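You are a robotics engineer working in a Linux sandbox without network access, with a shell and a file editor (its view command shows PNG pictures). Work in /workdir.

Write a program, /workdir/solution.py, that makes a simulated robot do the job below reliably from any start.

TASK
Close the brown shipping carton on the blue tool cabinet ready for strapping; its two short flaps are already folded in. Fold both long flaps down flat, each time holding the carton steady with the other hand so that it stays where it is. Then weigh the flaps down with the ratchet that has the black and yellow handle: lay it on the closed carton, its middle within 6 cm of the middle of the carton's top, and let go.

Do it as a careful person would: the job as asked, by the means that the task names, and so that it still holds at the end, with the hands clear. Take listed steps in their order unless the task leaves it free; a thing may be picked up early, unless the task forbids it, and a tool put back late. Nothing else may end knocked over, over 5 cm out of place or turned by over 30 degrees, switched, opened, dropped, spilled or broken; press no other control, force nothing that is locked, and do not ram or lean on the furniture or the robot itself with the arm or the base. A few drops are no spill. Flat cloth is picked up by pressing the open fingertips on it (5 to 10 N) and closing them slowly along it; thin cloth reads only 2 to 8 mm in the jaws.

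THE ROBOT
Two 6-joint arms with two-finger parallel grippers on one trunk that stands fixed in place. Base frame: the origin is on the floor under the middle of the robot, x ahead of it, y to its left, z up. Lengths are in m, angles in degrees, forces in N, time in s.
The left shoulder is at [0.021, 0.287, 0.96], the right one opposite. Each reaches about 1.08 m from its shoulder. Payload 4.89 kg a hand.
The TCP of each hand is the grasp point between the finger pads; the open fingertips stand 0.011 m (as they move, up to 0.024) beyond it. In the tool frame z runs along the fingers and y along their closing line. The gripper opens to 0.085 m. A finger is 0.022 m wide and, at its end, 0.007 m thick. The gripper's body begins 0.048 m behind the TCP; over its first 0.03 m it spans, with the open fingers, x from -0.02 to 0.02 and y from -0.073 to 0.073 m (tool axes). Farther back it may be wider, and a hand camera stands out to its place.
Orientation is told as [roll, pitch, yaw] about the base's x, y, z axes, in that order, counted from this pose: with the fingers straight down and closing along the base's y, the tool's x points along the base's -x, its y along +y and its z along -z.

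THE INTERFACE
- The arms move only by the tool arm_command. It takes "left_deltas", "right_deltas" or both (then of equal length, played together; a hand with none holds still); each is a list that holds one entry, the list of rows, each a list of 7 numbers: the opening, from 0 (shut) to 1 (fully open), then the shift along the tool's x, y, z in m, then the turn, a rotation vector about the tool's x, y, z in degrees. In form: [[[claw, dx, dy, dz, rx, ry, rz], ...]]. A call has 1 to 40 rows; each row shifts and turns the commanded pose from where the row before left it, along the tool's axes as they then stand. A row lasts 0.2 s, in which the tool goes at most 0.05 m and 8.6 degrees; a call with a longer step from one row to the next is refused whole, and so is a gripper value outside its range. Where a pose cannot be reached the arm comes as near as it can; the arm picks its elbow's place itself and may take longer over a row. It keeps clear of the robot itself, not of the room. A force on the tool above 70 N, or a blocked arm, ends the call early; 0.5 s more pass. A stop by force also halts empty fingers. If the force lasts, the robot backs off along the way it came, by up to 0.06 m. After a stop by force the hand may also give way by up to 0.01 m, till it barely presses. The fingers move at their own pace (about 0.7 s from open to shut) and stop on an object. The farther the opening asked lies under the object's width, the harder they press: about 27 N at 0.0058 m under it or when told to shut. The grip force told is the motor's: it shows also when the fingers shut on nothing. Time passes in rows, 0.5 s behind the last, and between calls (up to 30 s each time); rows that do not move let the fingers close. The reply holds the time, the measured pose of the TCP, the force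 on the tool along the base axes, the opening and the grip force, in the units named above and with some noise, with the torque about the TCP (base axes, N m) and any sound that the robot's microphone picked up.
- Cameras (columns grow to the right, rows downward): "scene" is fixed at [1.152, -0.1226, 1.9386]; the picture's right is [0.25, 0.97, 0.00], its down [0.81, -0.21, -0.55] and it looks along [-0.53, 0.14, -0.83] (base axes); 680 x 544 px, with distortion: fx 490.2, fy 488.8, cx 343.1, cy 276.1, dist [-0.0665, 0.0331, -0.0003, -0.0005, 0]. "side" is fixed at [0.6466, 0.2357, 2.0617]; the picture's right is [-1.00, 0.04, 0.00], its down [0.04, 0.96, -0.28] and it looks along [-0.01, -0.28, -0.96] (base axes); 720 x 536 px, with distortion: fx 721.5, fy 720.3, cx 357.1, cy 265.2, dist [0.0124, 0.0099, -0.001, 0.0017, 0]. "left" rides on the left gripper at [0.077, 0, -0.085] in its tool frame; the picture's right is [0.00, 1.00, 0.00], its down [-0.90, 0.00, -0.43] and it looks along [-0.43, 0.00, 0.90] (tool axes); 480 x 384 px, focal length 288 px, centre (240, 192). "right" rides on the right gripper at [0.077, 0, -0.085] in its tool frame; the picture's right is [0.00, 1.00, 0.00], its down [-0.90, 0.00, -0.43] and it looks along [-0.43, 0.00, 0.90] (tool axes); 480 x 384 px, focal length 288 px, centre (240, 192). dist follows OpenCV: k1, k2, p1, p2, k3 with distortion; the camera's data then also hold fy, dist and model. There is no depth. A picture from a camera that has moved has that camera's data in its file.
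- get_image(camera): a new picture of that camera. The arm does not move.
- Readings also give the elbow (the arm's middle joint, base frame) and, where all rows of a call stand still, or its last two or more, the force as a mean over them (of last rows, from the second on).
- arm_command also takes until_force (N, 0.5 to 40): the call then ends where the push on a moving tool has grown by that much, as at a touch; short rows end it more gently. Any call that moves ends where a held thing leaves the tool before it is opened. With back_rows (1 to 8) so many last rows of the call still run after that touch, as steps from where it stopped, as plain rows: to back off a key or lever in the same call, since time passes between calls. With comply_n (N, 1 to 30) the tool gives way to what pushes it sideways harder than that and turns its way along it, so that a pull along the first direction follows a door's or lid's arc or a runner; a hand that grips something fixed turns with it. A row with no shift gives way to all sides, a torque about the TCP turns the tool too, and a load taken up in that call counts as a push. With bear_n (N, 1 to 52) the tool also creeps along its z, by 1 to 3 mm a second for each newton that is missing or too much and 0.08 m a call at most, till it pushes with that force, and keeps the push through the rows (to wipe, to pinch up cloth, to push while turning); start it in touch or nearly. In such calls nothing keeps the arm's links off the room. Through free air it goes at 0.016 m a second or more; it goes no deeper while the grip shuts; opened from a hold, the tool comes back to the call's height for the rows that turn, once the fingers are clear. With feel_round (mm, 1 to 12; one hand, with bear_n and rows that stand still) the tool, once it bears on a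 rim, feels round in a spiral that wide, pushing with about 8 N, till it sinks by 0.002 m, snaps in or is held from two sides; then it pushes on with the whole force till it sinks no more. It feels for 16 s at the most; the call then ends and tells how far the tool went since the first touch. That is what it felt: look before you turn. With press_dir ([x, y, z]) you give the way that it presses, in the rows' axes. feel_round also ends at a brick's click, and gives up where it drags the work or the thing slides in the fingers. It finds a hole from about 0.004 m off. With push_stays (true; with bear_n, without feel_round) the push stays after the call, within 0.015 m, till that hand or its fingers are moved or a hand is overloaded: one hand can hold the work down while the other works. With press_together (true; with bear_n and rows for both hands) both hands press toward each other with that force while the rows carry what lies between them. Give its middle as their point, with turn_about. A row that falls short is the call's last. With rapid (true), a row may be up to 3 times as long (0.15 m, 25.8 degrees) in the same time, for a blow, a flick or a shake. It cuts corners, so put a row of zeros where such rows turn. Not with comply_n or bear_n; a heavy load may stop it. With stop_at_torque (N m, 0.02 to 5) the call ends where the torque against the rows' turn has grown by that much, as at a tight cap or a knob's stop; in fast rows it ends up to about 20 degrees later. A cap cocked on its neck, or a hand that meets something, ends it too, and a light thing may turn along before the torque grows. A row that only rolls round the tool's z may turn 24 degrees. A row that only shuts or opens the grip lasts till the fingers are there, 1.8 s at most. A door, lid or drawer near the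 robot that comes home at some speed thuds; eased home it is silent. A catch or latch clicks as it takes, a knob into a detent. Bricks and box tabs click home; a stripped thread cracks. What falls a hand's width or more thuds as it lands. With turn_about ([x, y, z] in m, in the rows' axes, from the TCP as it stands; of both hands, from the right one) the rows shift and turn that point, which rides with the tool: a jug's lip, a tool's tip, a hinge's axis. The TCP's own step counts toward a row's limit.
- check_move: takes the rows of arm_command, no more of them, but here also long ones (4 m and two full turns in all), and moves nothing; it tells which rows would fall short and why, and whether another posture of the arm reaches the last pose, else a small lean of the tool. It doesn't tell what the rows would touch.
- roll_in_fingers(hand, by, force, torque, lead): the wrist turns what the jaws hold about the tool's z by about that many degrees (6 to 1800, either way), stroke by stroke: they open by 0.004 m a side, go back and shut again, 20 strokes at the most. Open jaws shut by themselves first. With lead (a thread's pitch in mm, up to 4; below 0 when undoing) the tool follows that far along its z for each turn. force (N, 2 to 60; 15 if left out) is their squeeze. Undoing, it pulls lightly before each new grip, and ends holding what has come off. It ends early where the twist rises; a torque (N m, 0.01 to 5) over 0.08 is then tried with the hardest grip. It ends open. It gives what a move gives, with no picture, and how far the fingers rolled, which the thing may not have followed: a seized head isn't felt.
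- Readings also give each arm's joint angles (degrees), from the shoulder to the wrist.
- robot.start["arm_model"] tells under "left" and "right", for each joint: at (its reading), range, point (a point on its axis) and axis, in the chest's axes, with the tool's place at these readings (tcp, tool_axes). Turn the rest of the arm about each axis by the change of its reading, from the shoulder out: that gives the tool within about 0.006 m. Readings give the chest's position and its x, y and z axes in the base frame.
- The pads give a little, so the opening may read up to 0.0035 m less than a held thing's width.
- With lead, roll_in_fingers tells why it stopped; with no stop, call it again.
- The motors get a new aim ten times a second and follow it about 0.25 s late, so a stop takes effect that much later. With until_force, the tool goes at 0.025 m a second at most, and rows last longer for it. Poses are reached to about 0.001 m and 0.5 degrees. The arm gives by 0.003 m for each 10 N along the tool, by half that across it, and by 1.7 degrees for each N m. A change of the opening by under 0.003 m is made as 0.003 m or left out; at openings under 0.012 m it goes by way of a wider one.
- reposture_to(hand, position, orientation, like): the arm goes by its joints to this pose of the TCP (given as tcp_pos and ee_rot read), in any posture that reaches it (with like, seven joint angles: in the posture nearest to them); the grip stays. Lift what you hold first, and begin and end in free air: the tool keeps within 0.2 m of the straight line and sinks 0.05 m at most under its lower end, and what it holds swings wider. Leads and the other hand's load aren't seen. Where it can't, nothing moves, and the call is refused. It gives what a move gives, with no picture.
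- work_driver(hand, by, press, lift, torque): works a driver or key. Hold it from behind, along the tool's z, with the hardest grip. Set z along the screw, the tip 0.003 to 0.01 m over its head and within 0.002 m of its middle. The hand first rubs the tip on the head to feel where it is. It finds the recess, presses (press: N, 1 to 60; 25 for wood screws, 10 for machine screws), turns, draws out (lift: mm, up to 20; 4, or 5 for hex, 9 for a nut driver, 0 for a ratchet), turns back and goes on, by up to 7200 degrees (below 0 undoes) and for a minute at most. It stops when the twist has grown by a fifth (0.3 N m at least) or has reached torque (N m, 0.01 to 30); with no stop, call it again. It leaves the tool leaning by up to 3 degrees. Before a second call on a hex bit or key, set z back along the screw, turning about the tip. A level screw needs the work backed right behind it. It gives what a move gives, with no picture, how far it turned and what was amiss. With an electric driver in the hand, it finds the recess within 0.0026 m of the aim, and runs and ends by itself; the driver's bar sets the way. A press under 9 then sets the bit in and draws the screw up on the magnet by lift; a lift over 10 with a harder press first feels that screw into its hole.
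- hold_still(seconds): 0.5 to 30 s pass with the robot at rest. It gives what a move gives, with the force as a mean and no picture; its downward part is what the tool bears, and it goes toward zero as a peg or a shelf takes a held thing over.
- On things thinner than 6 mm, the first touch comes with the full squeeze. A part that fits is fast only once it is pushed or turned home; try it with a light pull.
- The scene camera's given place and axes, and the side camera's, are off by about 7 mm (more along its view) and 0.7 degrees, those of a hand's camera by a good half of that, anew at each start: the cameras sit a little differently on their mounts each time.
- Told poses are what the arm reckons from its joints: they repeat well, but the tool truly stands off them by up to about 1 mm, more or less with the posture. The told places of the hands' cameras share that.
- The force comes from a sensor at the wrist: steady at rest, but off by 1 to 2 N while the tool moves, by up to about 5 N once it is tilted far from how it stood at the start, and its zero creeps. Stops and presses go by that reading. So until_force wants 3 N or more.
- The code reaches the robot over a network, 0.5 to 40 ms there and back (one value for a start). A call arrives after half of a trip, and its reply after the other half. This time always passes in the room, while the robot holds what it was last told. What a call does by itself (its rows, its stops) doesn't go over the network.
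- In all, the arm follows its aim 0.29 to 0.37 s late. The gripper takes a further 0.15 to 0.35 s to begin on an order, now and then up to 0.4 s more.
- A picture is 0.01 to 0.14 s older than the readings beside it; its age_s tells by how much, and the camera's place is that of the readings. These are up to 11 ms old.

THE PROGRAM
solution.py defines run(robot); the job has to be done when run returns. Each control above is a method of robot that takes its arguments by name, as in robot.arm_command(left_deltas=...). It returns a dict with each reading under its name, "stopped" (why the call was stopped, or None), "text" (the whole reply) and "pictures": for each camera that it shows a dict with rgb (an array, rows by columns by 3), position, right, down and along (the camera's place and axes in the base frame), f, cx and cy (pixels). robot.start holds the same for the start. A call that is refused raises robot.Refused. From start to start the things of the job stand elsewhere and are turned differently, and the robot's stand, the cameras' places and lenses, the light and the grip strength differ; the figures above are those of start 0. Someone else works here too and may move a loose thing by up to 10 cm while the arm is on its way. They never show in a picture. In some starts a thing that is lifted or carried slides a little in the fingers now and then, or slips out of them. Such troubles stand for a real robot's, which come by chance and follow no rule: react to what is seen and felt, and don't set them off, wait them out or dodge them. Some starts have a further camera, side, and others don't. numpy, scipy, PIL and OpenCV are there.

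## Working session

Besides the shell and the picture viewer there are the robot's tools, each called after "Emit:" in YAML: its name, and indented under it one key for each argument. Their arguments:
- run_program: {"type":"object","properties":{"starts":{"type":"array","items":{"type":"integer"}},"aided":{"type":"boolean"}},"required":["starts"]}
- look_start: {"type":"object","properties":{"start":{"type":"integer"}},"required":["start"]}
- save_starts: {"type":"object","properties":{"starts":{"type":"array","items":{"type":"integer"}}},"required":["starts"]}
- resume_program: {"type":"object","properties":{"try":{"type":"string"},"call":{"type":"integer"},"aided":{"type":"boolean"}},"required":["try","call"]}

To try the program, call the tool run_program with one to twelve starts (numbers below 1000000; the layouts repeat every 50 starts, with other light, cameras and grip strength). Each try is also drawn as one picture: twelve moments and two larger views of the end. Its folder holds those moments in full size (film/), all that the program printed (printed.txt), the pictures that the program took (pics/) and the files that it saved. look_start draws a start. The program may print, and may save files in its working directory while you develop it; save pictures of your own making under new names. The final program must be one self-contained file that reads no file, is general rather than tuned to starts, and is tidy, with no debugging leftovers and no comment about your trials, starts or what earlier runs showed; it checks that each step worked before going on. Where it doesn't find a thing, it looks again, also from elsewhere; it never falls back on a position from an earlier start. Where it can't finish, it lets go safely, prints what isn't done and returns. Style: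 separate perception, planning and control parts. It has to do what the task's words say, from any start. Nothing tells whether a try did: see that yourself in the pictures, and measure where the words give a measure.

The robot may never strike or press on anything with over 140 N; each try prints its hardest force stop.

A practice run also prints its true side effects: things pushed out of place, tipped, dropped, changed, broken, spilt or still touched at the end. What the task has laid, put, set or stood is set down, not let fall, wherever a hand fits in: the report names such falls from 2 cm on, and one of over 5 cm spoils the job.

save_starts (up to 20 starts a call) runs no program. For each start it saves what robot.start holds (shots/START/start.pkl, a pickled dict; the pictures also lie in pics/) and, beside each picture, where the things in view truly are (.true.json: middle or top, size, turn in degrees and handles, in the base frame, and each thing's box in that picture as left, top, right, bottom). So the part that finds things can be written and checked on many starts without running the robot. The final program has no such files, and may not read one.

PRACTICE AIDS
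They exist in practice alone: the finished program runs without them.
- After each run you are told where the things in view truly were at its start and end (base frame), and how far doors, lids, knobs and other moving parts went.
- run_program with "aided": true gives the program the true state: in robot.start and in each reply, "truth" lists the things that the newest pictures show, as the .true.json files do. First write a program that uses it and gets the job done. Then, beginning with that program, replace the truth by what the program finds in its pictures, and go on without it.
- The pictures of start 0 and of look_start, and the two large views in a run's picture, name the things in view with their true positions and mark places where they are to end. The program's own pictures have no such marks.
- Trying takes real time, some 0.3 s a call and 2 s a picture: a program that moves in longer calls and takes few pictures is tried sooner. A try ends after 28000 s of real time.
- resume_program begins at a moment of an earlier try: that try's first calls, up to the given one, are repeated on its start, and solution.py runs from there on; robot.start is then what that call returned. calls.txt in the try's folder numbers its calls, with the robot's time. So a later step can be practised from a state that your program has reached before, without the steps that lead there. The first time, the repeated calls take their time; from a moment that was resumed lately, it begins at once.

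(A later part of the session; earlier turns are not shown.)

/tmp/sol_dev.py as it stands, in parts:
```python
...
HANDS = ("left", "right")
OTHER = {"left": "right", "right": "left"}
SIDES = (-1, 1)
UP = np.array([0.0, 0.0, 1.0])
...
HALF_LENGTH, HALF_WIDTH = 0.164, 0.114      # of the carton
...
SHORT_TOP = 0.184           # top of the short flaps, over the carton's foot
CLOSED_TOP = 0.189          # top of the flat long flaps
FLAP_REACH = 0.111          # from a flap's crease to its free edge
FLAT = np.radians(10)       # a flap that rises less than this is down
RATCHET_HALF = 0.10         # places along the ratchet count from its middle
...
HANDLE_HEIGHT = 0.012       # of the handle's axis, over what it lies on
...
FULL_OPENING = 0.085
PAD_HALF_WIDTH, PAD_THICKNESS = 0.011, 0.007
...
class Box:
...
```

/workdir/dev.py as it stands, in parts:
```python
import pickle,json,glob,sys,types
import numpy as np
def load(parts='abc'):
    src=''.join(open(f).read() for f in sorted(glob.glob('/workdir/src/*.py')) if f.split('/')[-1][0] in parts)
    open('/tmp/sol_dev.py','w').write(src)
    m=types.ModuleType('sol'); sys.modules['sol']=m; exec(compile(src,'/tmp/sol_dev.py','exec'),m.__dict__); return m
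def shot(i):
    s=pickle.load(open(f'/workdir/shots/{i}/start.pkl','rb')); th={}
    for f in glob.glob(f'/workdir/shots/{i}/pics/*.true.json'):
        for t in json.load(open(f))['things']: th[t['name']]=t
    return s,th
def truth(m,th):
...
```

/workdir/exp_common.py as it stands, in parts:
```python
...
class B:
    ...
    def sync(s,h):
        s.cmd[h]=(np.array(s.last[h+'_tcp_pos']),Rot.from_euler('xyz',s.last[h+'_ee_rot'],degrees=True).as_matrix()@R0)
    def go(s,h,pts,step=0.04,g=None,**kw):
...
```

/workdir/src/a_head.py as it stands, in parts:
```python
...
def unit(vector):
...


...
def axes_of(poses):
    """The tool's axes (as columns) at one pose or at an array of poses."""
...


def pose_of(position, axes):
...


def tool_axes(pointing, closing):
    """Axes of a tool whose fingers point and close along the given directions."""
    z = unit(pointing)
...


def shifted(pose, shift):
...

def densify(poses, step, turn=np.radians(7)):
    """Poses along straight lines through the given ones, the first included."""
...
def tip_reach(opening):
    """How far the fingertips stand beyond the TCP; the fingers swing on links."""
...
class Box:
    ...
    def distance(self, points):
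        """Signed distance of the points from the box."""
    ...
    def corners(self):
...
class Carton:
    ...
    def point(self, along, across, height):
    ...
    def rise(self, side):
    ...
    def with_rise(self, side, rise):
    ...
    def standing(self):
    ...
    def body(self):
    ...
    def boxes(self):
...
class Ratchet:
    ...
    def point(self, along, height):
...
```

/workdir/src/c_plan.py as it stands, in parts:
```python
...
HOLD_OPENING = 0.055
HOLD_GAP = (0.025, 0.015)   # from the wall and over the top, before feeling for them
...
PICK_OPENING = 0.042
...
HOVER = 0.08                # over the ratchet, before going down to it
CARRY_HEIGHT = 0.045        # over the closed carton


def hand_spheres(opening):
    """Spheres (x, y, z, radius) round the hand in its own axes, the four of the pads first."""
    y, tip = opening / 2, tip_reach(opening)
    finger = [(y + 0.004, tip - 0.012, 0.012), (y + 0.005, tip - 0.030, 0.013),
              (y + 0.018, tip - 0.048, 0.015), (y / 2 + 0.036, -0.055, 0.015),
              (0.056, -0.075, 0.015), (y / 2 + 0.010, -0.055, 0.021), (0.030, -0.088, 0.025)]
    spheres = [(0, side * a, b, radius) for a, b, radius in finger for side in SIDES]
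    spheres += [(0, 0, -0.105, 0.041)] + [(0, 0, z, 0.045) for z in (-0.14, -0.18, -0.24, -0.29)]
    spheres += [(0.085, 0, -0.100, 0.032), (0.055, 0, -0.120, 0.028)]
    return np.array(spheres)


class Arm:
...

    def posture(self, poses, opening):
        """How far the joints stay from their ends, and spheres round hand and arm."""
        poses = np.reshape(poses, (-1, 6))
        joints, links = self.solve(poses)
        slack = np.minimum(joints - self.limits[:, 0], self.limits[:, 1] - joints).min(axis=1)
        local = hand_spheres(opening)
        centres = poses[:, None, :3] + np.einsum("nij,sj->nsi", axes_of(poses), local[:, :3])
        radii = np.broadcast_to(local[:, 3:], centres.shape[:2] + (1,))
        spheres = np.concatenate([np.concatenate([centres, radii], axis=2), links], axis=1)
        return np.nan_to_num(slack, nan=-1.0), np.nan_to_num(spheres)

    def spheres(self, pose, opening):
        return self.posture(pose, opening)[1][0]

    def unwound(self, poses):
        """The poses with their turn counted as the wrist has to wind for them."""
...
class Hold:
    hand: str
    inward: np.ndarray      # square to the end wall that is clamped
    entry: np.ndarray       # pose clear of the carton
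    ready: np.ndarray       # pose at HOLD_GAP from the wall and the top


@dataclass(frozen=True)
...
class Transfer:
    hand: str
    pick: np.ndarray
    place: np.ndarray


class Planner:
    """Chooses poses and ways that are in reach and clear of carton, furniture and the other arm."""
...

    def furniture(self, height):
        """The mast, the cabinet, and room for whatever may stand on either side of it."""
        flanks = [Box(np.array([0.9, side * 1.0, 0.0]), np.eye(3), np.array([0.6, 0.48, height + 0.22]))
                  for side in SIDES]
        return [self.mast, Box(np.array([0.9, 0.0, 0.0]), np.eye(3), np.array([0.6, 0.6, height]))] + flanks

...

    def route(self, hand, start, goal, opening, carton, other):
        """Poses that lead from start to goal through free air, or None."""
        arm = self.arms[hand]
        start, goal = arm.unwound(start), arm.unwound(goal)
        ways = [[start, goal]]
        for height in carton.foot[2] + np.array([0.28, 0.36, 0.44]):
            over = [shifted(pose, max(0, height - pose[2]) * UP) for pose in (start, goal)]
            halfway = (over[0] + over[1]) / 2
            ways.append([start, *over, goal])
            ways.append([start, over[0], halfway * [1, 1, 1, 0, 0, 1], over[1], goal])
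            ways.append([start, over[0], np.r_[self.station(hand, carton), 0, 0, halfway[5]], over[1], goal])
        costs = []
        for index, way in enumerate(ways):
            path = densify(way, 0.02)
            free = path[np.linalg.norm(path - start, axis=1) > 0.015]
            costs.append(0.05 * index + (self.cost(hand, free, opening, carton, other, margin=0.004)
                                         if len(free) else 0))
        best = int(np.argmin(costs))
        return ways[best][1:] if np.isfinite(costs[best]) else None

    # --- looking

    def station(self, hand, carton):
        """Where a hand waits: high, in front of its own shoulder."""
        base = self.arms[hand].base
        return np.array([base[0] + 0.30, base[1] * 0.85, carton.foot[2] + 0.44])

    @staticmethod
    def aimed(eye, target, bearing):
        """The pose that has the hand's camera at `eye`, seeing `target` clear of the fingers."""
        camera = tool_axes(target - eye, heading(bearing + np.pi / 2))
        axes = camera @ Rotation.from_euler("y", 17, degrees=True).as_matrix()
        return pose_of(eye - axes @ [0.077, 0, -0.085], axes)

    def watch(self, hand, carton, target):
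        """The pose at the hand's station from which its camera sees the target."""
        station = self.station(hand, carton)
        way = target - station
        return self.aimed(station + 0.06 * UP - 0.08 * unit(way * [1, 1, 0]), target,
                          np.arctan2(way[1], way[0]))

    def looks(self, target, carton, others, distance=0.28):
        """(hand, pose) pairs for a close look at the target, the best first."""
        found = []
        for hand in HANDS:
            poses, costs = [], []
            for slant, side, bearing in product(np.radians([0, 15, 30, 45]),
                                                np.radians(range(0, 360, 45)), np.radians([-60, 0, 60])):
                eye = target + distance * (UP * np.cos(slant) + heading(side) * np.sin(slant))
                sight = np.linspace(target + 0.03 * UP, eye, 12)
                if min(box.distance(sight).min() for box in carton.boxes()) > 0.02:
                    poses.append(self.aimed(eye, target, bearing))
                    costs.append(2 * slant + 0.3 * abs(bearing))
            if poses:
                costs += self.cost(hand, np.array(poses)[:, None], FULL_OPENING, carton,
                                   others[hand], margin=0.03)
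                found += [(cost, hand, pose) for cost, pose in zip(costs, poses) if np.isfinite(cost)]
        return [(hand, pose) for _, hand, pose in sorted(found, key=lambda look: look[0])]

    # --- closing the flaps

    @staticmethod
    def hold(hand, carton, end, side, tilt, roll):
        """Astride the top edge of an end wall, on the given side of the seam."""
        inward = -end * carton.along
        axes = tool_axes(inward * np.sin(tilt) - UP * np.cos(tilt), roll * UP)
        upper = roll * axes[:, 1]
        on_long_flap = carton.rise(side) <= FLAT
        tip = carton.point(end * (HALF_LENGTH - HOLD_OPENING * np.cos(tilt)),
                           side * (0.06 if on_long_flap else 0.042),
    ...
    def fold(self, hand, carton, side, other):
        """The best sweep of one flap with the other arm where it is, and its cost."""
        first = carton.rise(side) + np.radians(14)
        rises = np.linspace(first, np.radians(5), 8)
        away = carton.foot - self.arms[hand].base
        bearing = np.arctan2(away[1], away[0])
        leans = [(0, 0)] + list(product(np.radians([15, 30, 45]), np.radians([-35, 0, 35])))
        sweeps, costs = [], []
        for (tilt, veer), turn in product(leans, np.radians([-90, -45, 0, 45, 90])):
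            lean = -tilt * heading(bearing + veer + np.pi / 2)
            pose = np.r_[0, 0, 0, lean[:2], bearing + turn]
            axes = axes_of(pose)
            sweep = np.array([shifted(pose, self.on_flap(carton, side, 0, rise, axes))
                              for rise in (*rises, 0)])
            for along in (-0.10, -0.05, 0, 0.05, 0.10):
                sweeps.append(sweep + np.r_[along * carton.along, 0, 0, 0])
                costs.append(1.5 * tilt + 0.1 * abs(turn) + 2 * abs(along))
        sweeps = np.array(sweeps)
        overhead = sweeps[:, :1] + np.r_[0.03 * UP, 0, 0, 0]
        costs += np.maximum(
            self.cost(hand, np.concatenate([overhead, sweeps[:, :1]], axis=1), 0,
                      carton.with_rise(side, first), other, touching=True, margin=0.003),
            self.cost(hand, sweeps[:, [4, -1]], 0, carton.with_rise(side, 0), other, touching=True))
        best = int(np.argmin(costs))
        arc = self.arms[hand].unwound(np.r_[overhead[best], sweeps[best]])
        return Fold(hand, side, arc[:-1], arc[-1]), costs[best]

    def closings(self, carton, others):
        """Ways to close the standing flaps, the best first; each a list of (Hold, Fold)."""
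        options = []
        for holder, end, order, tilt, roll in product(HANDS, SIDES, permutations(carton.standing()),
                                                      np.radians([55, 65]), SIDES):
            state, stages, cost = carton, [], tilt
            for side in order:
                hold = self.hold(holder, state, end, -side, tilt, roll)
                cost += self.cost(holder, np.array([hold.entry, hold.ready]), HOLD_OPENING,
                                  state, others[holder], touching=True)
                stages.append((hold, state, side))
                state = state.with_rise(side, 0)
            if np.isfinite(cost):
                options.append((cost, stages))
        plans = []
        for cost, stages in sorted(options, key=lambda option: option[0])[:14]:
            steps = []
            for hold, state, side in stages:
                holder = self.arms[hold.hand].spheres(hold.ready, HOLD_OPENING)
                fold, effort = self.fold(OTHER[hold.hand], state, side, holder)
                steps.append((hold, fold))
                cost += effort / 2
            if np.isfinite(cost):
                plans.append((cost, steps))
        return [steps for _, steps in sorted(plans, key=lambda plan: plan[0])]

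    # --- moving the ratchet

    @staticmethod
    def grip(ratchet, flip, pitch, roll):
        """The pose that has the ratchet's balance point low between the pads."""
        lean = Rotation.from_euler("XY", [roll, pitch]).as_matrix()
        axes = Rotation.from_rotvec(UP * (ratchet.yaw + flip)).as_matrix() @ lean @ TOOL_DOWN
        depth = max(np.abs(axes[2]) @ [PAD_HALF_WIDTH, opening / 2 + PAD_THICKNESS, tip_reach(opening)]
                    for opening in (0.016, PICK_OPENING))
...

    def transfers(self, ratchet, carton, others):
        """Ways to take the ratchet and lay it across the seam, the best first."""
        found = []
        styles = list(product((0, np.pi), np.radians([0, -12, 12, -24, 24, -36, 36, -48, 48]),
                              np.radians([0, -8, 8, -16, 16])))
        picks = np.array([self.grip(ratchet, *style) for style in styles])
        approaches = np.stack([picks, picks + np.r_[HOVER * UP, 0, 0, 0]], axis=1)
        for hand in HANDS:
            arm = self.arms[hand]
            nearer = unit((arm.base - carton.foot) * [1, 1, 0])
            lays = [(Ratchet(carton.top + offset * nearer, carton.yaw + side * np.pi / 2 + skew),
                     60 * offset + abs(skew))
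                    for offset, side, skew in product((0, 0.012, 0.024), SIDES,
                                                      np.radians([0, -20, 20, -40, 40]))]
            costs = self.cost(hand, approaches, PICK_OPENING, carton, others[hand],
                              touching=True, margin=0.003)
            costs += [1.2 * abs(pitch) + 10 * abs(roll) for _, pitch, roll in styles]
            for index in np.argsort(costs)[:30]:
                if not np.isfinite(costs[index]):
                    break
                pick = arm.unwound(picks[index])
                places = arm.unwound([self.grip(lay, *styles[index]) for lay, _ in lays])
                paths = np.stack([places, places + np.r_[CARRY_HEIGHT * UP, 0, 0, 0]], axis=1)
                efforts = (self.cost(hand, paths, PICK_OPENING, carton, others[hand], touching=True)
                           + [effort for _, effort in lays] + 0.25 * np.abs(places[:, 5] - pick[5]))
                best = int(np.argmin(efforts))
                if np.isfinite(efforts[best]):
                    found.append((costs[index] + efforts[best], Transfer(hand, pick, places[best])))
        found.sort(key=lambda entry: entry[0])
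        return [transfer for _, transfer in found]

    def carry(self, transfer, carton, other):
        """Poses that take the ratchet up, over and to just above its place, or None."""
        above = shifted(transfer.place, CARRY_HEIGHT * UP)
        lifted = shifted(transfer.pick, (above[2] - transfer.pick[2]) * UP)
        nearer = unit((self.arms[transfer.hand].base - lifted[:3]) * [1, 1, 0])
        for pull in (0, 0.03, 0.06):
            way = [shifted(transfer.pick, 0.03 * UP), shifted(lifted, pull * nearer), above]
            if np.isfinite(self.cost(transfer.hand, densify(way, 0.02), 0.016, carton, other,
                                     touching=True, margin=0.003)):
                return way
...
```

```bash
cd /workdir; python3 - <<'E'
s=open('src/c_plan.py').read()
def sub(a,b,cnt=1):
    global s
    assert a in s,a
    s=s.replace(a,b) if cnt==0 else s.replace(a,b,cnt)
def between(a,b,new):
    global s
    i=s.index(a); j=s.index(b,i) if b else len(s); s=s[:i]+new+s[j:]
sub('''    def posture(self, poses, opening):
        """How far the joints stay from their ends, and spheres round hand and arm."""''','''    def posture(self, poses, shape):
        """How far the joints stay from their ends, and spheres round the hand's shape and the arm."""''')
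sub('''        local = hand_spheres(opening)
''','')
sub('local[:, :3]','shape[:, :3]'); sub('local[:, 3:]','shape[:, 3:]')
sub('self.posture(pose, opening)[1][0]','self.posture(pose, hand_spheres(opening))[1][0]')
sub('''    inward: np.ndarray      # square to the end wall that is clamped''','''    inward: np.ndarray      # square to the wall that is clamped''')
sub('''    ready: np.ndarray       # pose at HOLD_GAP from the wall and the top
''','''    ready: np.ndarray       # pose at HOLD_GAP from the wall and the top
    seated: np.ndarray      # pose with one finger on the wall and one on the top
''')
between('    def furniture(self','    def route(','''    def cost(self, hand, paths, shape, carton, other, margin=0.008, avoid=()):
        """One cost for each path of poses: infinite if out of reach or too near anything.

        `shape` holds the spheres of the hand, `other` those of the other arm.
        """
        slack, spheres = self.arms[hand].posture(paths, shape)
        reached = slack > np.radians(8)
        centres, radii = spheres[reached, :, :3], spheres[reached, :, 3]
        x, y, z = np.moveaxis(centres - carton.foot[2] * UP, -1, 0)
        gaps = [box.distance(centres) for box in (*carton.boxes(), self.mast, *avoid)]
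        room = (np.min(gaps + [np.where(x > FURNITURE_FROM, z, np.inf)], axis=0) - radii).min(axis=1)
        flank = (np.max([FURNITURE_FROM - x, FLANK[0] - np.abs(y), z - FLANK[1]], axis=0) - radii).min(axis=1)
        apart = (cdist(centres.reshape(-1, 3), other[:, :3]) - other[:, 3]).min(axis=1)
        apart = (apart.reshape(radii.shape) - radii).min(axis=1)
        strain = 3 * sum(np.maximum(0, 1 - value / ample) ** 2 for value, ample in
                         ((slack[reached], np.radians(40)), (room, 0.03), (apart, 0.10), (flank - 0.0, 0.03)))
        costs = np.full(len(slack), np.inf)
        costs[reached] = np.where((room > margin) & (apart > 0.025), strain, np.inf)
        return costs.reshape(np.shape(paths)[:-1]).max(axis=-1)

''')
sub('(flank - 0.0, 0.03)','(flank + 0.04, 0.04)')
sub('''CARRY_HEIGHT = 0.045        # over the closed carton
''','''CARRY_HEIGHT = 0.045        # over the closed carton
FURNITURE_FROM = 0.28       # beyond this x, all stays over the cabinet's top
FLANK = (0.50, 0.22)        # beyond this y and under this height, other things may stand
PADS = 4                    # so many of the hand's spheres are its pads
''')
sub('the four of the pads first','those of the pads first')
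sub('self.cost(hand, free, opening, carton, other, margin=0.004)','self.cost(hand, free, shape, carton, other, margin=0.004)')
sub('''        arm = self.arms[hand]
        start, goal =''','''        arm, shape = self.arms[hand], hand_spheres(opening)
        start, goal =''')
sub('''np.array(poses)[:, None], FULL_OPENING, carton,
                                   others''','''np.array(poses)[:, None], hand_spheres(FULL_OPENING),
                                   carton, others''')
between('''    @staticmethod
    def hold(''','''    @staticmethod
    def on_flap''','''    @staticmethod
    def astride(hand, edge, inward, tilt, veer, roll):
        """The hold across a wall's top edge at a point of it; `veer` is the angle of approach."""
        approach = Rotation.from_rotvec(veer * UP).apply(inward)
        axes = tool_axes(approach * np.sin(tilt) - UP * np.cos(tilt), roll * UP)
        span = roll * axes[:, 1] * HOLD_OPENING
        top_tip = edge + inward * (span @ inward - PAD_HALF_WIDTH * abs(np.sin(veer)))
        seated = pose_of(top_tip - span / 2 - axes[:, 2] * tip_reach(HOLD_OPENING), axes)
        ready = shifted(seated, HOLD_GAP[1] * UP - HOLD_GAP[0] * inward)
        return Hold(hand, inward, shifted(ready, 0.02 * UP - 0.04 * approach), ready, seated)

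    def holds(self, hand, carton, side, other):
        """(cost, Hold) pairs that stay out of the way of the flap on `side`, the best first."""
        if carton.rise(-side) > FLAT:
            edges = [(carton.point(end * HALF_LENGTH, -side * 0.04, SHORT_TOP), -end * carton.along)
                     for end in SIDES]
        else:
            edges = [(carton.point(end * HALF_LENGTH, -side * 0.06, CLOSED_TOP), -end * carton.along)
                     for end in SIDES]
            edges += [(carton.point(along, -side * HALF_WIDTH, CLOSED_TOP), side * carton.across)
                      for along in (-0.11, 0, 0.11)]
        holds, costs = [], []
        for (edge, inward), tilt, veer, roll in product(edges, np.radians([45, 54, 63]),
                                                        np.radians([0, -20, 20, -40, 40]), SIDES):
            holds.append(self.astride(hand, edge, inward, tilt, veer, roll))
            costs.append(2 * abs(tilt - np.radians(50)) + 1.5 * veer ** 2)
        sweep = Box(carton.point(0, side * HALF_WIDTH / 2, CLOSED_TOP + FLAP_REACH / 2), carton.body().axes,
                    np.array([HALF_LENGTH, HALF_WIDTH / 2, FLAP_REACH / 2]))
        shape = hand_spheres(HOLD_OPENING)
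        paths = np.array([[hold.entry, hold.ready, hold.seated] for hold in holds])
        costs += np.maximum(self.cost(hand, paths[:, :2], shape, carton, other, avoid=[sweep]),
                            self.cost(hand, paths[:, 2:], shape[PADS:], carton, other, avoid=[sweep]))
        return [(costs[k], holds[k]) for k in np.argsort(costs) if np.isfinite(costs[k])]

''')
between('''        costs += np.maximum(
            self.cost(hand, np.concatenate([overhead''','''        best = int(np.argmin(costs))
        arc''','''        shape = hand_spheres(0)[PADS:]
        costs += np.maximum(
            self.cost(hand, np.concatenate([overhead, sweeps[:, :1]], axis=1), shape,
                      carton.with_rise(side, first), other, margin=0.003),
            self.cost(hand, sweeps[:, [4, -1]], shape, carton.with_rise(side, 0), other))
''')
between('    def closings(','    # --- moving the ratchet','''    def closings(self, carton, others):
        """(Hold, Fold) pairs for closing one of the standing flaps, the best first."""
        plans = []
        for holder, side in product(HANDS, carton.standing()):
            for cost, hold in self.holds(holder, carton, side, others[holder])[:14]:
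                fold, effort = self.fold(OTHER[holder], carton, side,
                                         self.arms[holder].spheres(hold.seated, HOLD_OPENING))
                if np.isfinite(effort):
                    plans.append((cost + effort, hold, fold))
        return [(hold, fold) for _, hold, fold in sorted(plans, key=lambda plan: plan[0])]

''')
between('    def transfers(',None,'''    def transfers(self, ratchet, carton, others):
        """Ways to take the ratchet and lay it across the seam, the best first."""
        styles = list(product((0, np.pi), np.radians([0, -12, 12, -24, 24, -36, 36, -48, 48]),
                              np.radians([0, -8, 8, -16, 16])))
        picks = np.array([self.grip(ratchet, *style) for style in styles])
        shape = hand_spheres(PICK_OPENING)[PADS:]
        found = []
        for hand in HANDS:
            arm = self.arms[hand]
            nearer = unit((arm.base - carton.foot) * [1, 1, 0])
            lays = [(Ratchet(carton.top + offset * nearer, carton.yaw + side * np.pi / 2 + skew),
                     60 * offset + abs(skew))
                    for offset, side, skew in product((0, 0.012, 0.024), SIDES,
                                                      np.radians([0, -20, 20, -40, 40]))]
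            costs = self.cost(hand, self.plumb(picks, HOVER), shape, carton, others[hand], margin=0.003)
            costs += [1.2 * abs(pitch) + 10 * abs(roll) for _, pitch, roll in styles]
            for k in np.flatnonzero(np.isfinite(costs)):
                pick = arm.unwound(picks[k])
                places = arm.unwound([self.grip(lay, *styles[k]) for lay, _ in lays])
                efforts = (self.cost(hand, self.plumb(places, CARRY_HEIGHT), shape, carton, others[hand])
                           + [effort for _, effort in lays] + 0.25 * np.abs(places[:, 5] - pick[5]))
                found += [(costs[k] + efforts[n], hand, pick, places[n])
                          for n in np.argsort(efforts)[:3] if np.isfinite(efforts[n])]
        for _, hand, pick, place in sorted(found, key=lambda entry: entry[0]):
            way = self.carry(hand, ratchet, pick, place, carton, others[hand])
            if way is not None:
                yield Transfer(hand, pick, way, place)

    @staticmethod
    def plumb(poses, height):
        """Paths from each of the poses straight up by the height."""
        return np.stack([poses, poses + np.r_[height * UP, 0, 0, 0]], axis=1)

    def carry(self, hand, ratchet, pick, place, carton, other):
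        """Poses that take the ratchet up and, level all the way, to just over its place; or None."""
        load = [np.r_[(ratchet.point(along, HANDLE_HEIGHT) - pick[:3]) @ axes_of(pick), 0.018]
                for along in np.linspace(0.01 - RATCHET_HALF, RATCHET_HALF - 0.01, 7)]
        shape = np.r_[hand_spheres(0.016), load]
        above = shifted(place, CARRY_HEIGHT * UP)
        nearer = unit((self.arms[hand].base - pick[:3]) * [1, 1, 0])
        for pull, bow in product((0, 0.03, 0.06), (0, 0.05)):
            lifted = shifted(pick, (above[2] - pick[2]) * UP + pull * nearer)
            way = [shifted(pick, 0.025 * UP), lifted]
            for part in np.linspace(0, 1, 13)[1:]:
                turn = part * (place[5] - pick[5])
                position = lifted[:3] + part * (above - lifted)[:3] + bow * np.sin(np.pi * part) * nearer
                lean = Rotation.from_rotvec(turn * UP).apply(np.r_[pick[3:5], 0])
                way.append(np.r_[position, lean[:2], pick[5] + turn])
            if np.isfinite(self.cost(hand, densify(way, 0.02), shape, carton, other, margin=0.002)):
                return way
        return None


''')
sub('''    pick: np.ndarray
    place''','''    pick: np.ndarray
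    way: list               # poses from just over `pick` to CARRY_HEIGHT over `place`
    place''')
open('src/c_plan.py','w').write(s)
E
cat > t_plan.py <<'E'
import dev,time,sys,numpy as np
m=dev.load('ac'); np.set_printoptions(precision=2,suppress=True,linewidth=200)
def f(p): return '(%.2f %.2f t%d y%d)'%(*p[:2],np.degrees(np.hypot(*p[3:5])),np.degrees(p[5]))
for i in (map(int,sys.argv[1:]) if len(sys.argv)>1 else range(40)):
    s,th=dev.shot(i); c,r=dev.truth(m,th); P=m.Planner(s)
    cur={h:np.r_[s[h+'_tcp_pos'],0,0,0] for h in m.HANDS}; bad=[]
    def go(h,goal,c,o=0.085,tag=''):
        w=P.route(h,cur[h],goal,o,c,P.arms[m.OTHER[h]].spheres(cur[m.OTHER[h]],0.085))
        if w is None: bad.append(tag)
        cur[h]=goal
    oth=lambda:{h:P.arms[m.OTHER[h]].spheres(cur[m.OTHER[h]],0.085) for h in m.HANDS}
    for h in m.HANDS: go(h,P.watch(h,c,c.top),c,tag='watch')
    txt=''; t=time.time()
    while c.standing():
        pl=P.closings(c,oth())
        if not pl: txt+='NONE'; break
        hold,fold=pl[0]
        go(hold.hand,hold.entry,c,0.055,'hold'); cur[hold.hand]=hold.ready
        go(fold.hand,fold.arc[0],c,0,'fold'); c=c.with_rise(fold.side,0); cur[fold.hand]=m.shifted(fold.flat,0.05*m.UP); cur[hold.hand]=hold.entry
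        txt+=' %d'%len(pl)+hold.hand[0]+f(hold.ready)+f(fold.flat)
        for h in (fold.hand,hold.hand): go(h,P.watch(h,c,c.top),c,tag='back')
    c=m.replace(c,rises=(0,0)); t1=time.time()-t
    t=time.time(); x=next(P.transfers(r,c,oth()),None); t2=time.time()-t
    lk=P.looks(r.point(-0.04,0),c,oth())
    if x:
        lk=[l for l in lk if l[0]==x.hand]
        go(x.hand,lk[0][1],c,tag='look'); go(x.hand,m.shifted(x.pick,m.HOVER*m.UP),c,0.042,'hover')
        cur[x.hand]=m.shifted(x.place,0.06*m.UP); go(x.hand,P.watch(x.hand,c,c.top),c,tag='end')
        txt+=' T'+x.hand[0]+f(x.pick)+f(x.place)
    else: txt+=' NOT'
    print(i,'%.0f %.0f'%(t1,t2),txt,bad or '')
E
python3 t_plan.py
```

```text
0 5 0  28r(0.61 0.03 t54 y-90)(0.75 0.10 t14 y-115) 24l(0.62 0.13 t45 y-90)(0.75 0.02 t29 y78) Tr(0.90 -0.15 t36 y84)(0.81 0.08 t36 y49) 
1 6 1  40l(0.65 0.05 t54 y-157)(0.59 -0.15 t14 y25) 28l(0.56 0.03 t44 y3)(0.67 -0.25 t0 y25) Tr(0.58 0.14 t0 y3)(0.66 -0.15 t0 y3) 
2 4 1  32l(0.52 -0.16 t54 y90)(0.66 -0.24 t14 y108) 26r(0.53 -0.26 t45 y90)(0.66 -0.16 t29 y-88) Tr(0.63 0.24 t11 y27)(0.71 -0.17 t12 y90) 
3 3 1  24l(0.42 -0.19 t53 y86)(0.55 -0.27 t14 y108) 26r(0.49 -0.36 t45 y-4)(0.51 -0.19 t14 y-95) Tr(0.53 0.12 t0 y22)(0.60 -0.27 t0 y86) 
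4 4 1  39l(0.57 -0.00 t54 y-151)(0.54 -0.20 t14 y23) 24l(0.48 -0.02 t45 y8)(0.60 -0.19 t0 y23) Tl(0.66 0.14 t24 y50)(0.60 -0.20 t23 y-10) 
5 4 1  16l(0.72 0.03 t54 y13)(0.63 -0.16 t14 y-22) 28l(0.55 -0.04 t45 y83)(0.70 -0.17 t14 y22) Tr(0.56 0.16 t0 y34)(0.70 -0.17 t0 y-6) 
6 4 1  13l(0.41 0.17 t53 y-70)(0.60 0.11 t14 y91) 21r(0.42 0.08 t45 y90)(0.60 0.18 t14 y-116) Tr(0.74 -0.16 t12 y-89)(0.60 0.11 t12 y-89) 
7 4 1  38l(0.60 -0.07 t54 y-159)(0.53 -0.26 t14 y17) 23l(0.51 -0.08 t45 y1)(0.60 -0.26 t0 y17) Tr(0.64 0.12 t0 y-4)(0.60 -0.26 t0 y1) 
8 4 1  19r(0.40 -0.27 t53 y-110)(0.59 -0.20 t29 y-96) 15l(0.48 -0.11 t45 y0)(0.59 -0.28 t14 y-71) Tr(0.50 0.02 t0 y-95)(0.59 -0.21 t0 y-91) 
9 5 1  40l(0.62 -0.02 t54 y-156)(0.57 -0.22 t15 y20) 23l(0.53 -0.04 t45 y3)(0.64 -0.22 t0 y20) Tr(0.56 0.07 t0 y-68)(0.64 -0.22 t0 y3) 
10 3 1  5r(0.47 -0.39 t63 y-47)(0.62 -0.22 t29 y-49) 14l(0.69 -0.10 t45 y22)(0.65 -0.29 t0 y-74) Tr(0.63 0.15 t0 y28)(0.62 -0.23 t0 y113) 
11 5 1  20r(0.41 -0.22 t54 y72)(0.55 -0.15 t14 y-93) 21l(0.49 -0.06 t45 y1)(0.60 -0.23 t14 y-66) Tr(0.59 0.15 t0 y-52)(0.61 -0.22 t0 y-88) 
12 4 1  15l(0.41 0.18 t53 y-70)(0.60 0.11 t14 y91) 21r(0.42 0.09 t45 y90)(0.60 0.19 t14 y-116) Tr(0.62 -0.22 t12 y40)(0.60 0.11 t12 y90) 
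13 4 1  16l(0.69 0.03 t53 y-161)(0.62 -0.16 t14 y23) 28l(0.52 -0.05 t45 y89)(0.68 -0.17 t14 y23) Tl(0.65 0.17 t24 y-63)(0.61 -0.17 t24 y-1) 
14 5 1  29r(0.46 -0.20 t54 y70)(0.60 -0.14 t14 y-90) 17l(0.47 -0.11 t45 y90)(0.65 -0.21 t14 y-67) Tr(0.60 0.09 t0 y13)(0.65 -0.14 t0 y89) 
15 5 1  38r(0.66 -0.34 t54 y0)(0.58 -0.15 t14 y0) 26l(0.49 -0.04 t45 y90)(0.66 -0.25 t0 y-19) Tl(0.62 0.20 t24 y-137)(0.65 -0.15 t24 y-179) 
16 5 1  27l(0.65 -0.02 t54 y-149)(0.62 -0.22 t14 y18) 24l(0.56 -0.05 t45 y11)(0.68 -0.21 t14 y18) Tr(0.64 0.14 t0 y97)(0.69 -0.21 t0 y11) 
17 5 1  30r(0.61 0.08 t54 y-90)(0.75 0.15 t14 y-112) 28l(0.69 0.25 t45 y0)(0.70 0.07 t29 y80) Tr(0.79 -0.19 t25 y-112)(0.77 0.08 t25 y48) 
18 4 1  27l(0.66 -0.06 t54 y-151)(0.63 -0.25 t14 y15) 25l(0.58 -0.08 t45 y9)(0.69 -0.25 t14 y15) Tr(0.52 0.01 t0 y43)(0.63 -0.26 t0 y9) 
19 5 1  16l(0.70 0.04 t54 y18)(0.63 -0.15 t14 y23) 28l(0.53 -0.04 t45 y89)(0.69 -0.16 t14 y23) Tr(0.54 0.18 t0 y45)(0.70 -0.16 t0 y-1) 
20 5 1  30l(0.63 0.08 t54 y31)(0.60 -0.12 t14 y27) 26l(0.54 0.05 t45 y11)(0.66 -0.11 t14 y27) Tr(0.53 0.19 t0 y-29)(0.60 -0.12 t0 y10) 
21 3 0  29l(0.68 0.02 t54 y7)(0.57 -0.15 t14 y-19) 28l(0.50 -0.02 t44 y78)(0.63 -0.21 t0 y-19) Tr(0.53 0.15 t0 y42)(0.58 -0.15 t0 y-12) 
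22 2 0  6r(0.42 -0.36 t54 y87)(0.59 -0.23 t29 y-52) 16l(0.45 -0.18 t45 y16)(0.61 -0.30 t0 y-74) Tr(0.60 -0.03 t0 y-62)(0.61 -0.30 t0 y-73) 
23 3 1  14l(0.74 0.04 t54 y-157)(0.68 -0.16 t14 y21) 26l(0.58 -0.06 t44 y93)(0.75 -0.26 t14 y21) Tr(0.65 0.18 t36 y-36)(0.74 -0.16 t36 y2) 
24 3 1  12l(0.77 0.04 t54 y-158)(0.71 -0.16 t14 y20) 22l(0.61 -0.05 t45 y92)(0.78 -0.16 t29 y20) Tr(0.67 0.23 t36 y11)(0.77 -0.16 t36 y2) 
25 5 1  28r(0.47 -0.21 t54 y75)(0.61 -0.13 t14 y-89) 21l(0.54 -0.04 t45 y4)(0.66 -0.20 t14 y-67) Tl(0.66 0.16 t35 y122)(0.66 -0.18 t36 y95) 
26 4 1  39r(0.56 -0.35 t54 y-7)(0.51 -0.15 t14 y-4) 28l(0.43 -0.03 t45 y81)(0.58 -0.16 t0 y-16) Tr(0.53 0.14 t0 y38)(0.58 -0.16 t0 y-7) 
27 5 0  24r(0.67 -0.03 t54 y104)(0.79 0.09 t29 y-69) 18l(0.71 0.16 t45 y13)(0.75 -0.01 t30 y-58) Tr(0.84 -0.15 t36 y-7)(0.83 0.01 t36 y61) 
28 4 1  14l(0.41 0.14 t53 y-70)(0.60 0.07 t14 y89) 24r(0.42 0.05 t45 y90)(0.60 0.15 t14 y-74) Tr(0.69 -0.16 t12 y-84)(0.60 0.07 t12 y-90) 
29 4 1  27l(0.72 0.05 t54 y9)(0.62 -0.12 t14 y-19) 26l(0.55 0.00 t45 y80)(0.69 -0.14 t14 y25) Tr(0.62 0.15 t0 y-26)(0.63 -0.13 t0 y-10) 
30 4 0  24r(0.66 0.05 t54 y90)(0.75 0.13 t14 y-112) 22l(0.67 0.15 t45 y-90)(0.75 0.04 t29 y77) Tr(0.89 -0.15 t36 y-104)(0.84 0.09 t36 y-130) 
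31 4 0  28r(0.66 -0.33 t54 y-6)(0.60 -0.13 t14 y1) 28l(0.52 -0.01 t45 y83)(0.66 -0.24 t0 y-18) Tl(0.64 0.22 t24 y-20)(0.60 -0.13 t24 y-6) 
32 4 1  34l(0.49 -0.10 t54 y82)(0.67 -0.20 t14 y67) 28r(0.48 -0.20 t45 y82)(0.68 -0.12 t29 y-88) Tr(0.51 0.14 t0 y-46)(0.67 -0.20 t0 y-98) 
33 3 1  30l(0.47 0.19 t54 y-74)(0.61 0.12 t14 y88) 24r(0.55 0.03 t45 y-4)(0.66 0.19 t14 y-113) Tr(0.67 -0.19 t24 y-128)(0.66 0.11 t24 y-94) 
34 3 1  16l(0.46 -0.27 t54 y-90)(0.55 -0.35 t14 y100) 17r(0.47 -0.37 t45 y90)(0.59 -0.27 t29 y-96) Tr(0.63 0.14 t0 y0)(0.65 -0.34 t0 y-90) 
35 5 1  39r(0.52 0.05 t54 y104)(0.68 0.17 t14 y-69) 28l(0.50 0.14 t45 y104)(0.70 0.09 t29 y131) Tr(0.73 -0.16 t24 y-72)(0.69 0.09 t24 y83) 
36 3 1  20l(0.47 -0.21 t62 y-112)(0.66 -0.31 t14 y103) 22r(0.48 -0.32 t45 y88)(0.66 -0.23 t29 y-93) Tr(0.58 0.12 t0 y-55)(0.67 -0.24 t0 y-91) 
37 4 1  28l(0.51 -0.18 t54 y90)(0.65 -0.26 t14 y106) 22r(0.59 -0.36 t45 y0)(0.65 -0.18 t29 y-90) Tr(0.63 0.15 t0 y45)(0.70 -0.26 t0 y90) 
38 4 1  19r(0.53 -0.25 t54 y-87)(0.68 -0.10 t29 y-41) 22l(0.75 0.02 t45 y22)(0.67 -0.19 t0 y-66) Tr(0.55 0.17 t0 y-51)(0.71 -0.18 t0 y-67) 
39 6 0  39r(0.65 -0.23 t54 y-1)(0.57 -0.04 t14 y5) 28l(0.48 0.07 t45 y88)(0.64 -0.05 t14 y34) Tl(0.60 0.19 t15 y7)(0.58 -0.03 t16 y-2) 
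```

```bash
cd /workdir; cat > t_col.py <<'E'
import dev,numpy as np,cv2
m=dev.load('a')
def proj(p,X):
    Rm=np.array([p['right'],p['down'],p['along']]); Y=(X-p['position'])@Rm.T
    K=np.array([[p['f'],0,p['cx']],[0,p.get('fy',p['f']),p['cy']],[0,0,1]])
    return cv2.projectPoints(Y,np.zeros(3),np.zeros(3),K,np.array(p.get('dist',np.zeros(5)),float))[0][:,0]
def chroma(rgb):
    f=cv2.GaussianBlur(rgb.astype(np.float32),(0,0),1.0)+6; L=np.log(f)
    c=np.dstack([L[...,0]-L[...,1],L[...,1]-L[...,2]]); v=f.max(2)
    ok=(v>35)&(v<245); g=np.zeros(2)
    for r in (0.25,0.12,0.08): g=np.median(c[ok&(np.linalg.norm(c-g,axis=2)<r)],axis=0)
    return c-g,g,v
rows=[];tiles=[]
for i in range(40):
    s,th=dev.shot(i); c,r=dev.truth(m,th)
    for cam,p in s['pictures'].items():
        ch,g,v=chroma(p['rgb']); mask=np.zeros(v.shape,np.uint8)
        for b in c.boxes(): cv2.fillConvexPoly(mask,cv2.convexHull(proj(p,b.corners()).astype(np.int32)),1)
        mask=cv2.erode(mask,np.ones((15,15)))>0
        if cam in('scene','side'):
            q=proj(p,r.point(-0.008,0.015)[None])[0].astype(int); w=ch[max(q[1]-12,0):q[1]+12,max(0,q[0]-12):q[0]+12].reshape(-1,2)
            y=w[np.argsort(-w[:,1])[:12]].mean(0)
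            rows.append([*g,*np.percentile(ch[mask][:,0],[20,50,99]),*np.percentile(ch[mask][:,1],[20,50,99]),*np.percentile(v[mask],[20,50,99]),*y])
        if cam=='scene' and i>=13 and len(tiles)<20:
            im=p['rgb'][:,:,::-1].copy()
            for b in c.boxes():
                P=proj(p,b.corners())
                for a in range(8):
                    for k in (1,2,4):
                        if a&k==0: cv2.line(im,tuple(P[a].astype(int)),tuple(P[a|k].astype(int)),(0,255,0),1)
            tiles.append(cv2.resize(im,(340,272),interpolation=cv2.INTER_AREA))
np.set_printoptions(precision=2,suppress=True,linewidth=200)
print('g g | rg20 50 99 | gb20 50 99 | v20 50 99 | yellow')
print(np.percentile(rows,[0,10,25,50,90,100],axis=0))
cv2.imwrite('v/a.png',np.vstack([np.hstack(tiles[k:k+5]) for k in range(0,20,5)]))
E
python3 t_col.py
```

```text
g g | rg20 50 99 | gb20 50 99 | v20 50 99 | yellow
[[ -0.12  -0.08   0.11   0.19   0.22   0.07   0.19   0.3    8.18  12.62  25.57   0.08   0.31]
 [ -0.07  -0.04   0.18   0.2    0.23   0.24   0.27   0.3   61.32 108.28 157.75   0.12   0.58]
 [ -0.04  -0.01   0.19   0.2    0.23   0.24   0.28   0.31  78.78 116.97 170.13   0.15   0.67]
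 [ -0.02   0.     0.19   0.21   0.25   0.25   0.28   0.33  96.36 137.23 188.81   0.16   0.71]
 [  0.03   0.06   0.2    0.22   0.31   0.26   0.29   0.38 128.59 165.24 259.65   0.18   0.79]
 [  0.06   0.09   0.2    0.22   0.35   0.27   0.3    0.43 144.31 196.92 260.89   0.21   0.93]]
```

View /workdir/v/a.png

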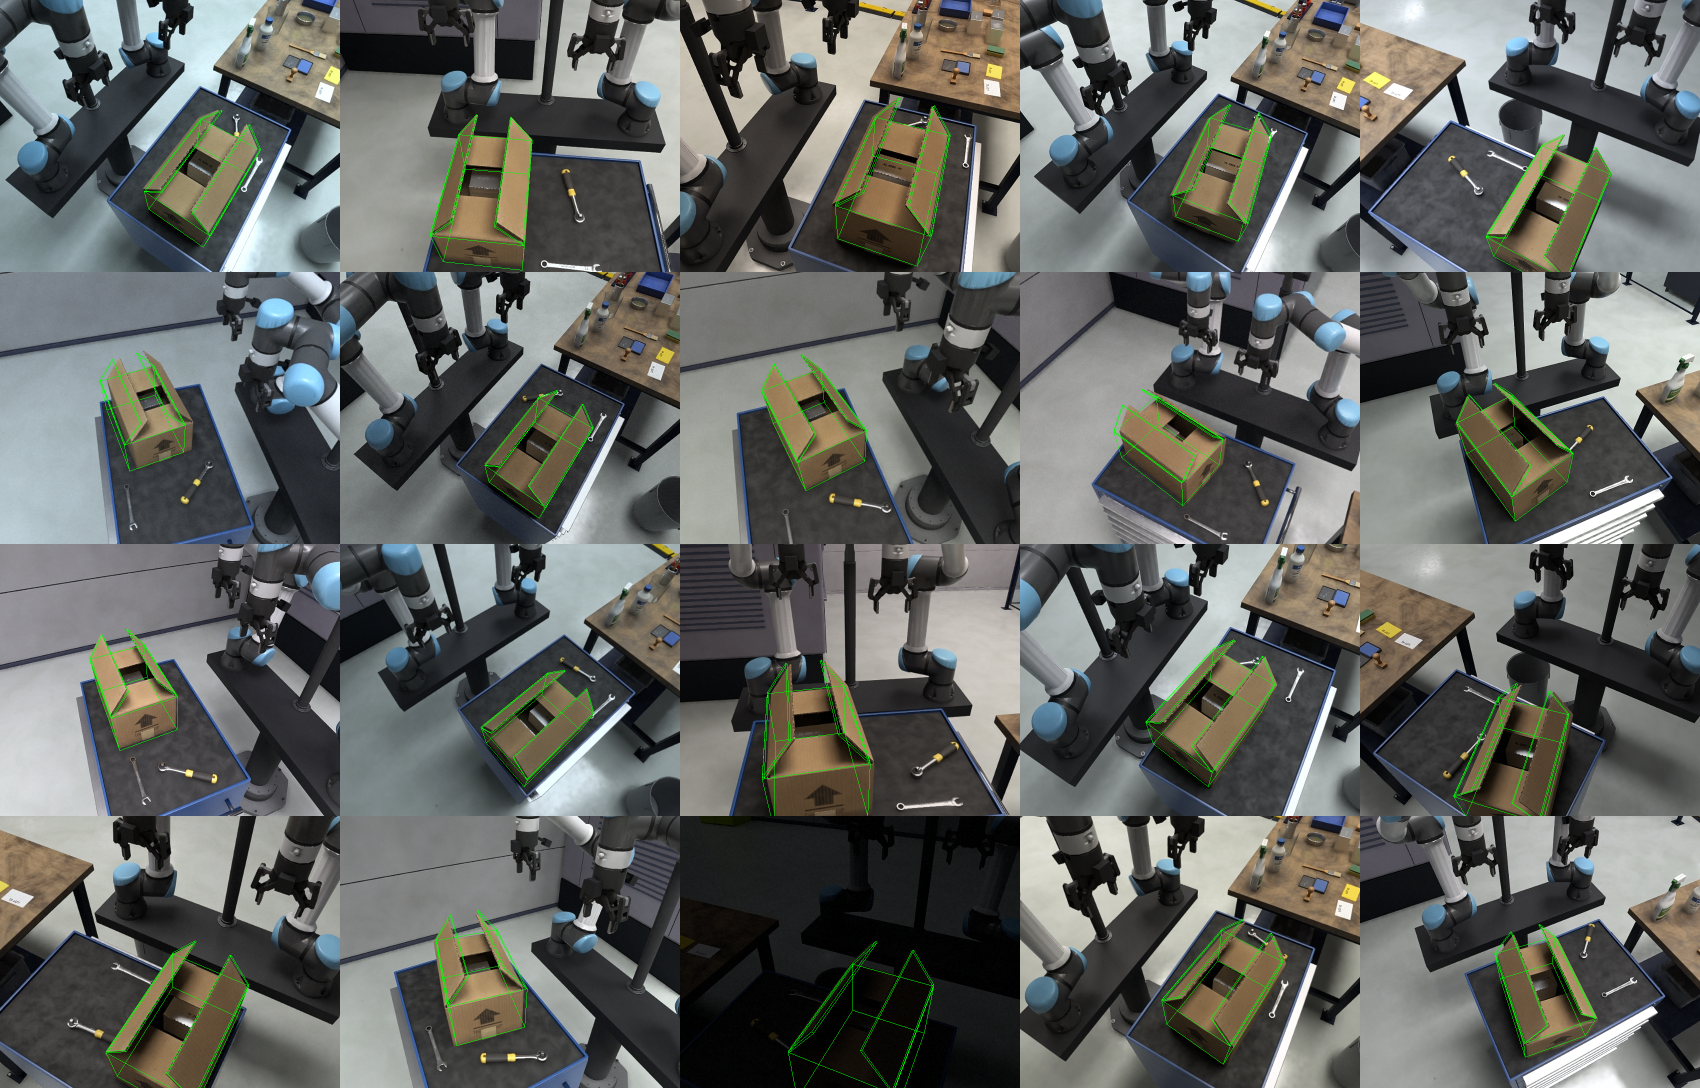

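```bash
cd /workdir; python3 - <<'E'
import dev,numpy as np,cv2,glob
odd=[]
for i in range(40):
    s,th=dev.shot(i)
    for cam,p in s['pictures'].items():
        a=p['rgb']; mean=a.mean(); sat=(a.max(2)>250).mean(); sharp=cv2.Laplacian(cv2.GaussianBlur(a.mean(2),(0,0),1.2),cv2.CV_64F).std()/mean*100
        if mean<60 or mean>150 or sat>0.12 or sharp<0.9 or p['age_s']>0.15: print(i,cam,round(mean),round(sat,2),round(sharp,2),p['age_s']); odd.append(a)
for f in sorted(glob.glob('runs/*/pics/*.png')):
    a=cv2.imread(f); mean=a.mean(); sat=(a.max(2)>250).mean()
    if mean<50 or mean>160 or sat>0.2: print(f,round(mean),round(sat,2)); odd.append(a[:,:,::-1])
s,th=dev.shot(30)
ims=[cv2.resize(a[:,:,::-1],(400,320)) for a in ([p['rgb'] for p in s['pictures'].values()]+odd)[:12]]
while len(ims)%4: ims.append(ims[0]*0)
cv2.imwrite('v/a.png',np.vstack([np.hstack(ims[k:k+4]) for k in range(0,len(ims),4)]))
E
```

```text
11 right 181 0.46 2.48 0.091
30 scene 13 0.0 6.91 0.043
runs/007_start11/pics/000_right.png 181 0.46
```

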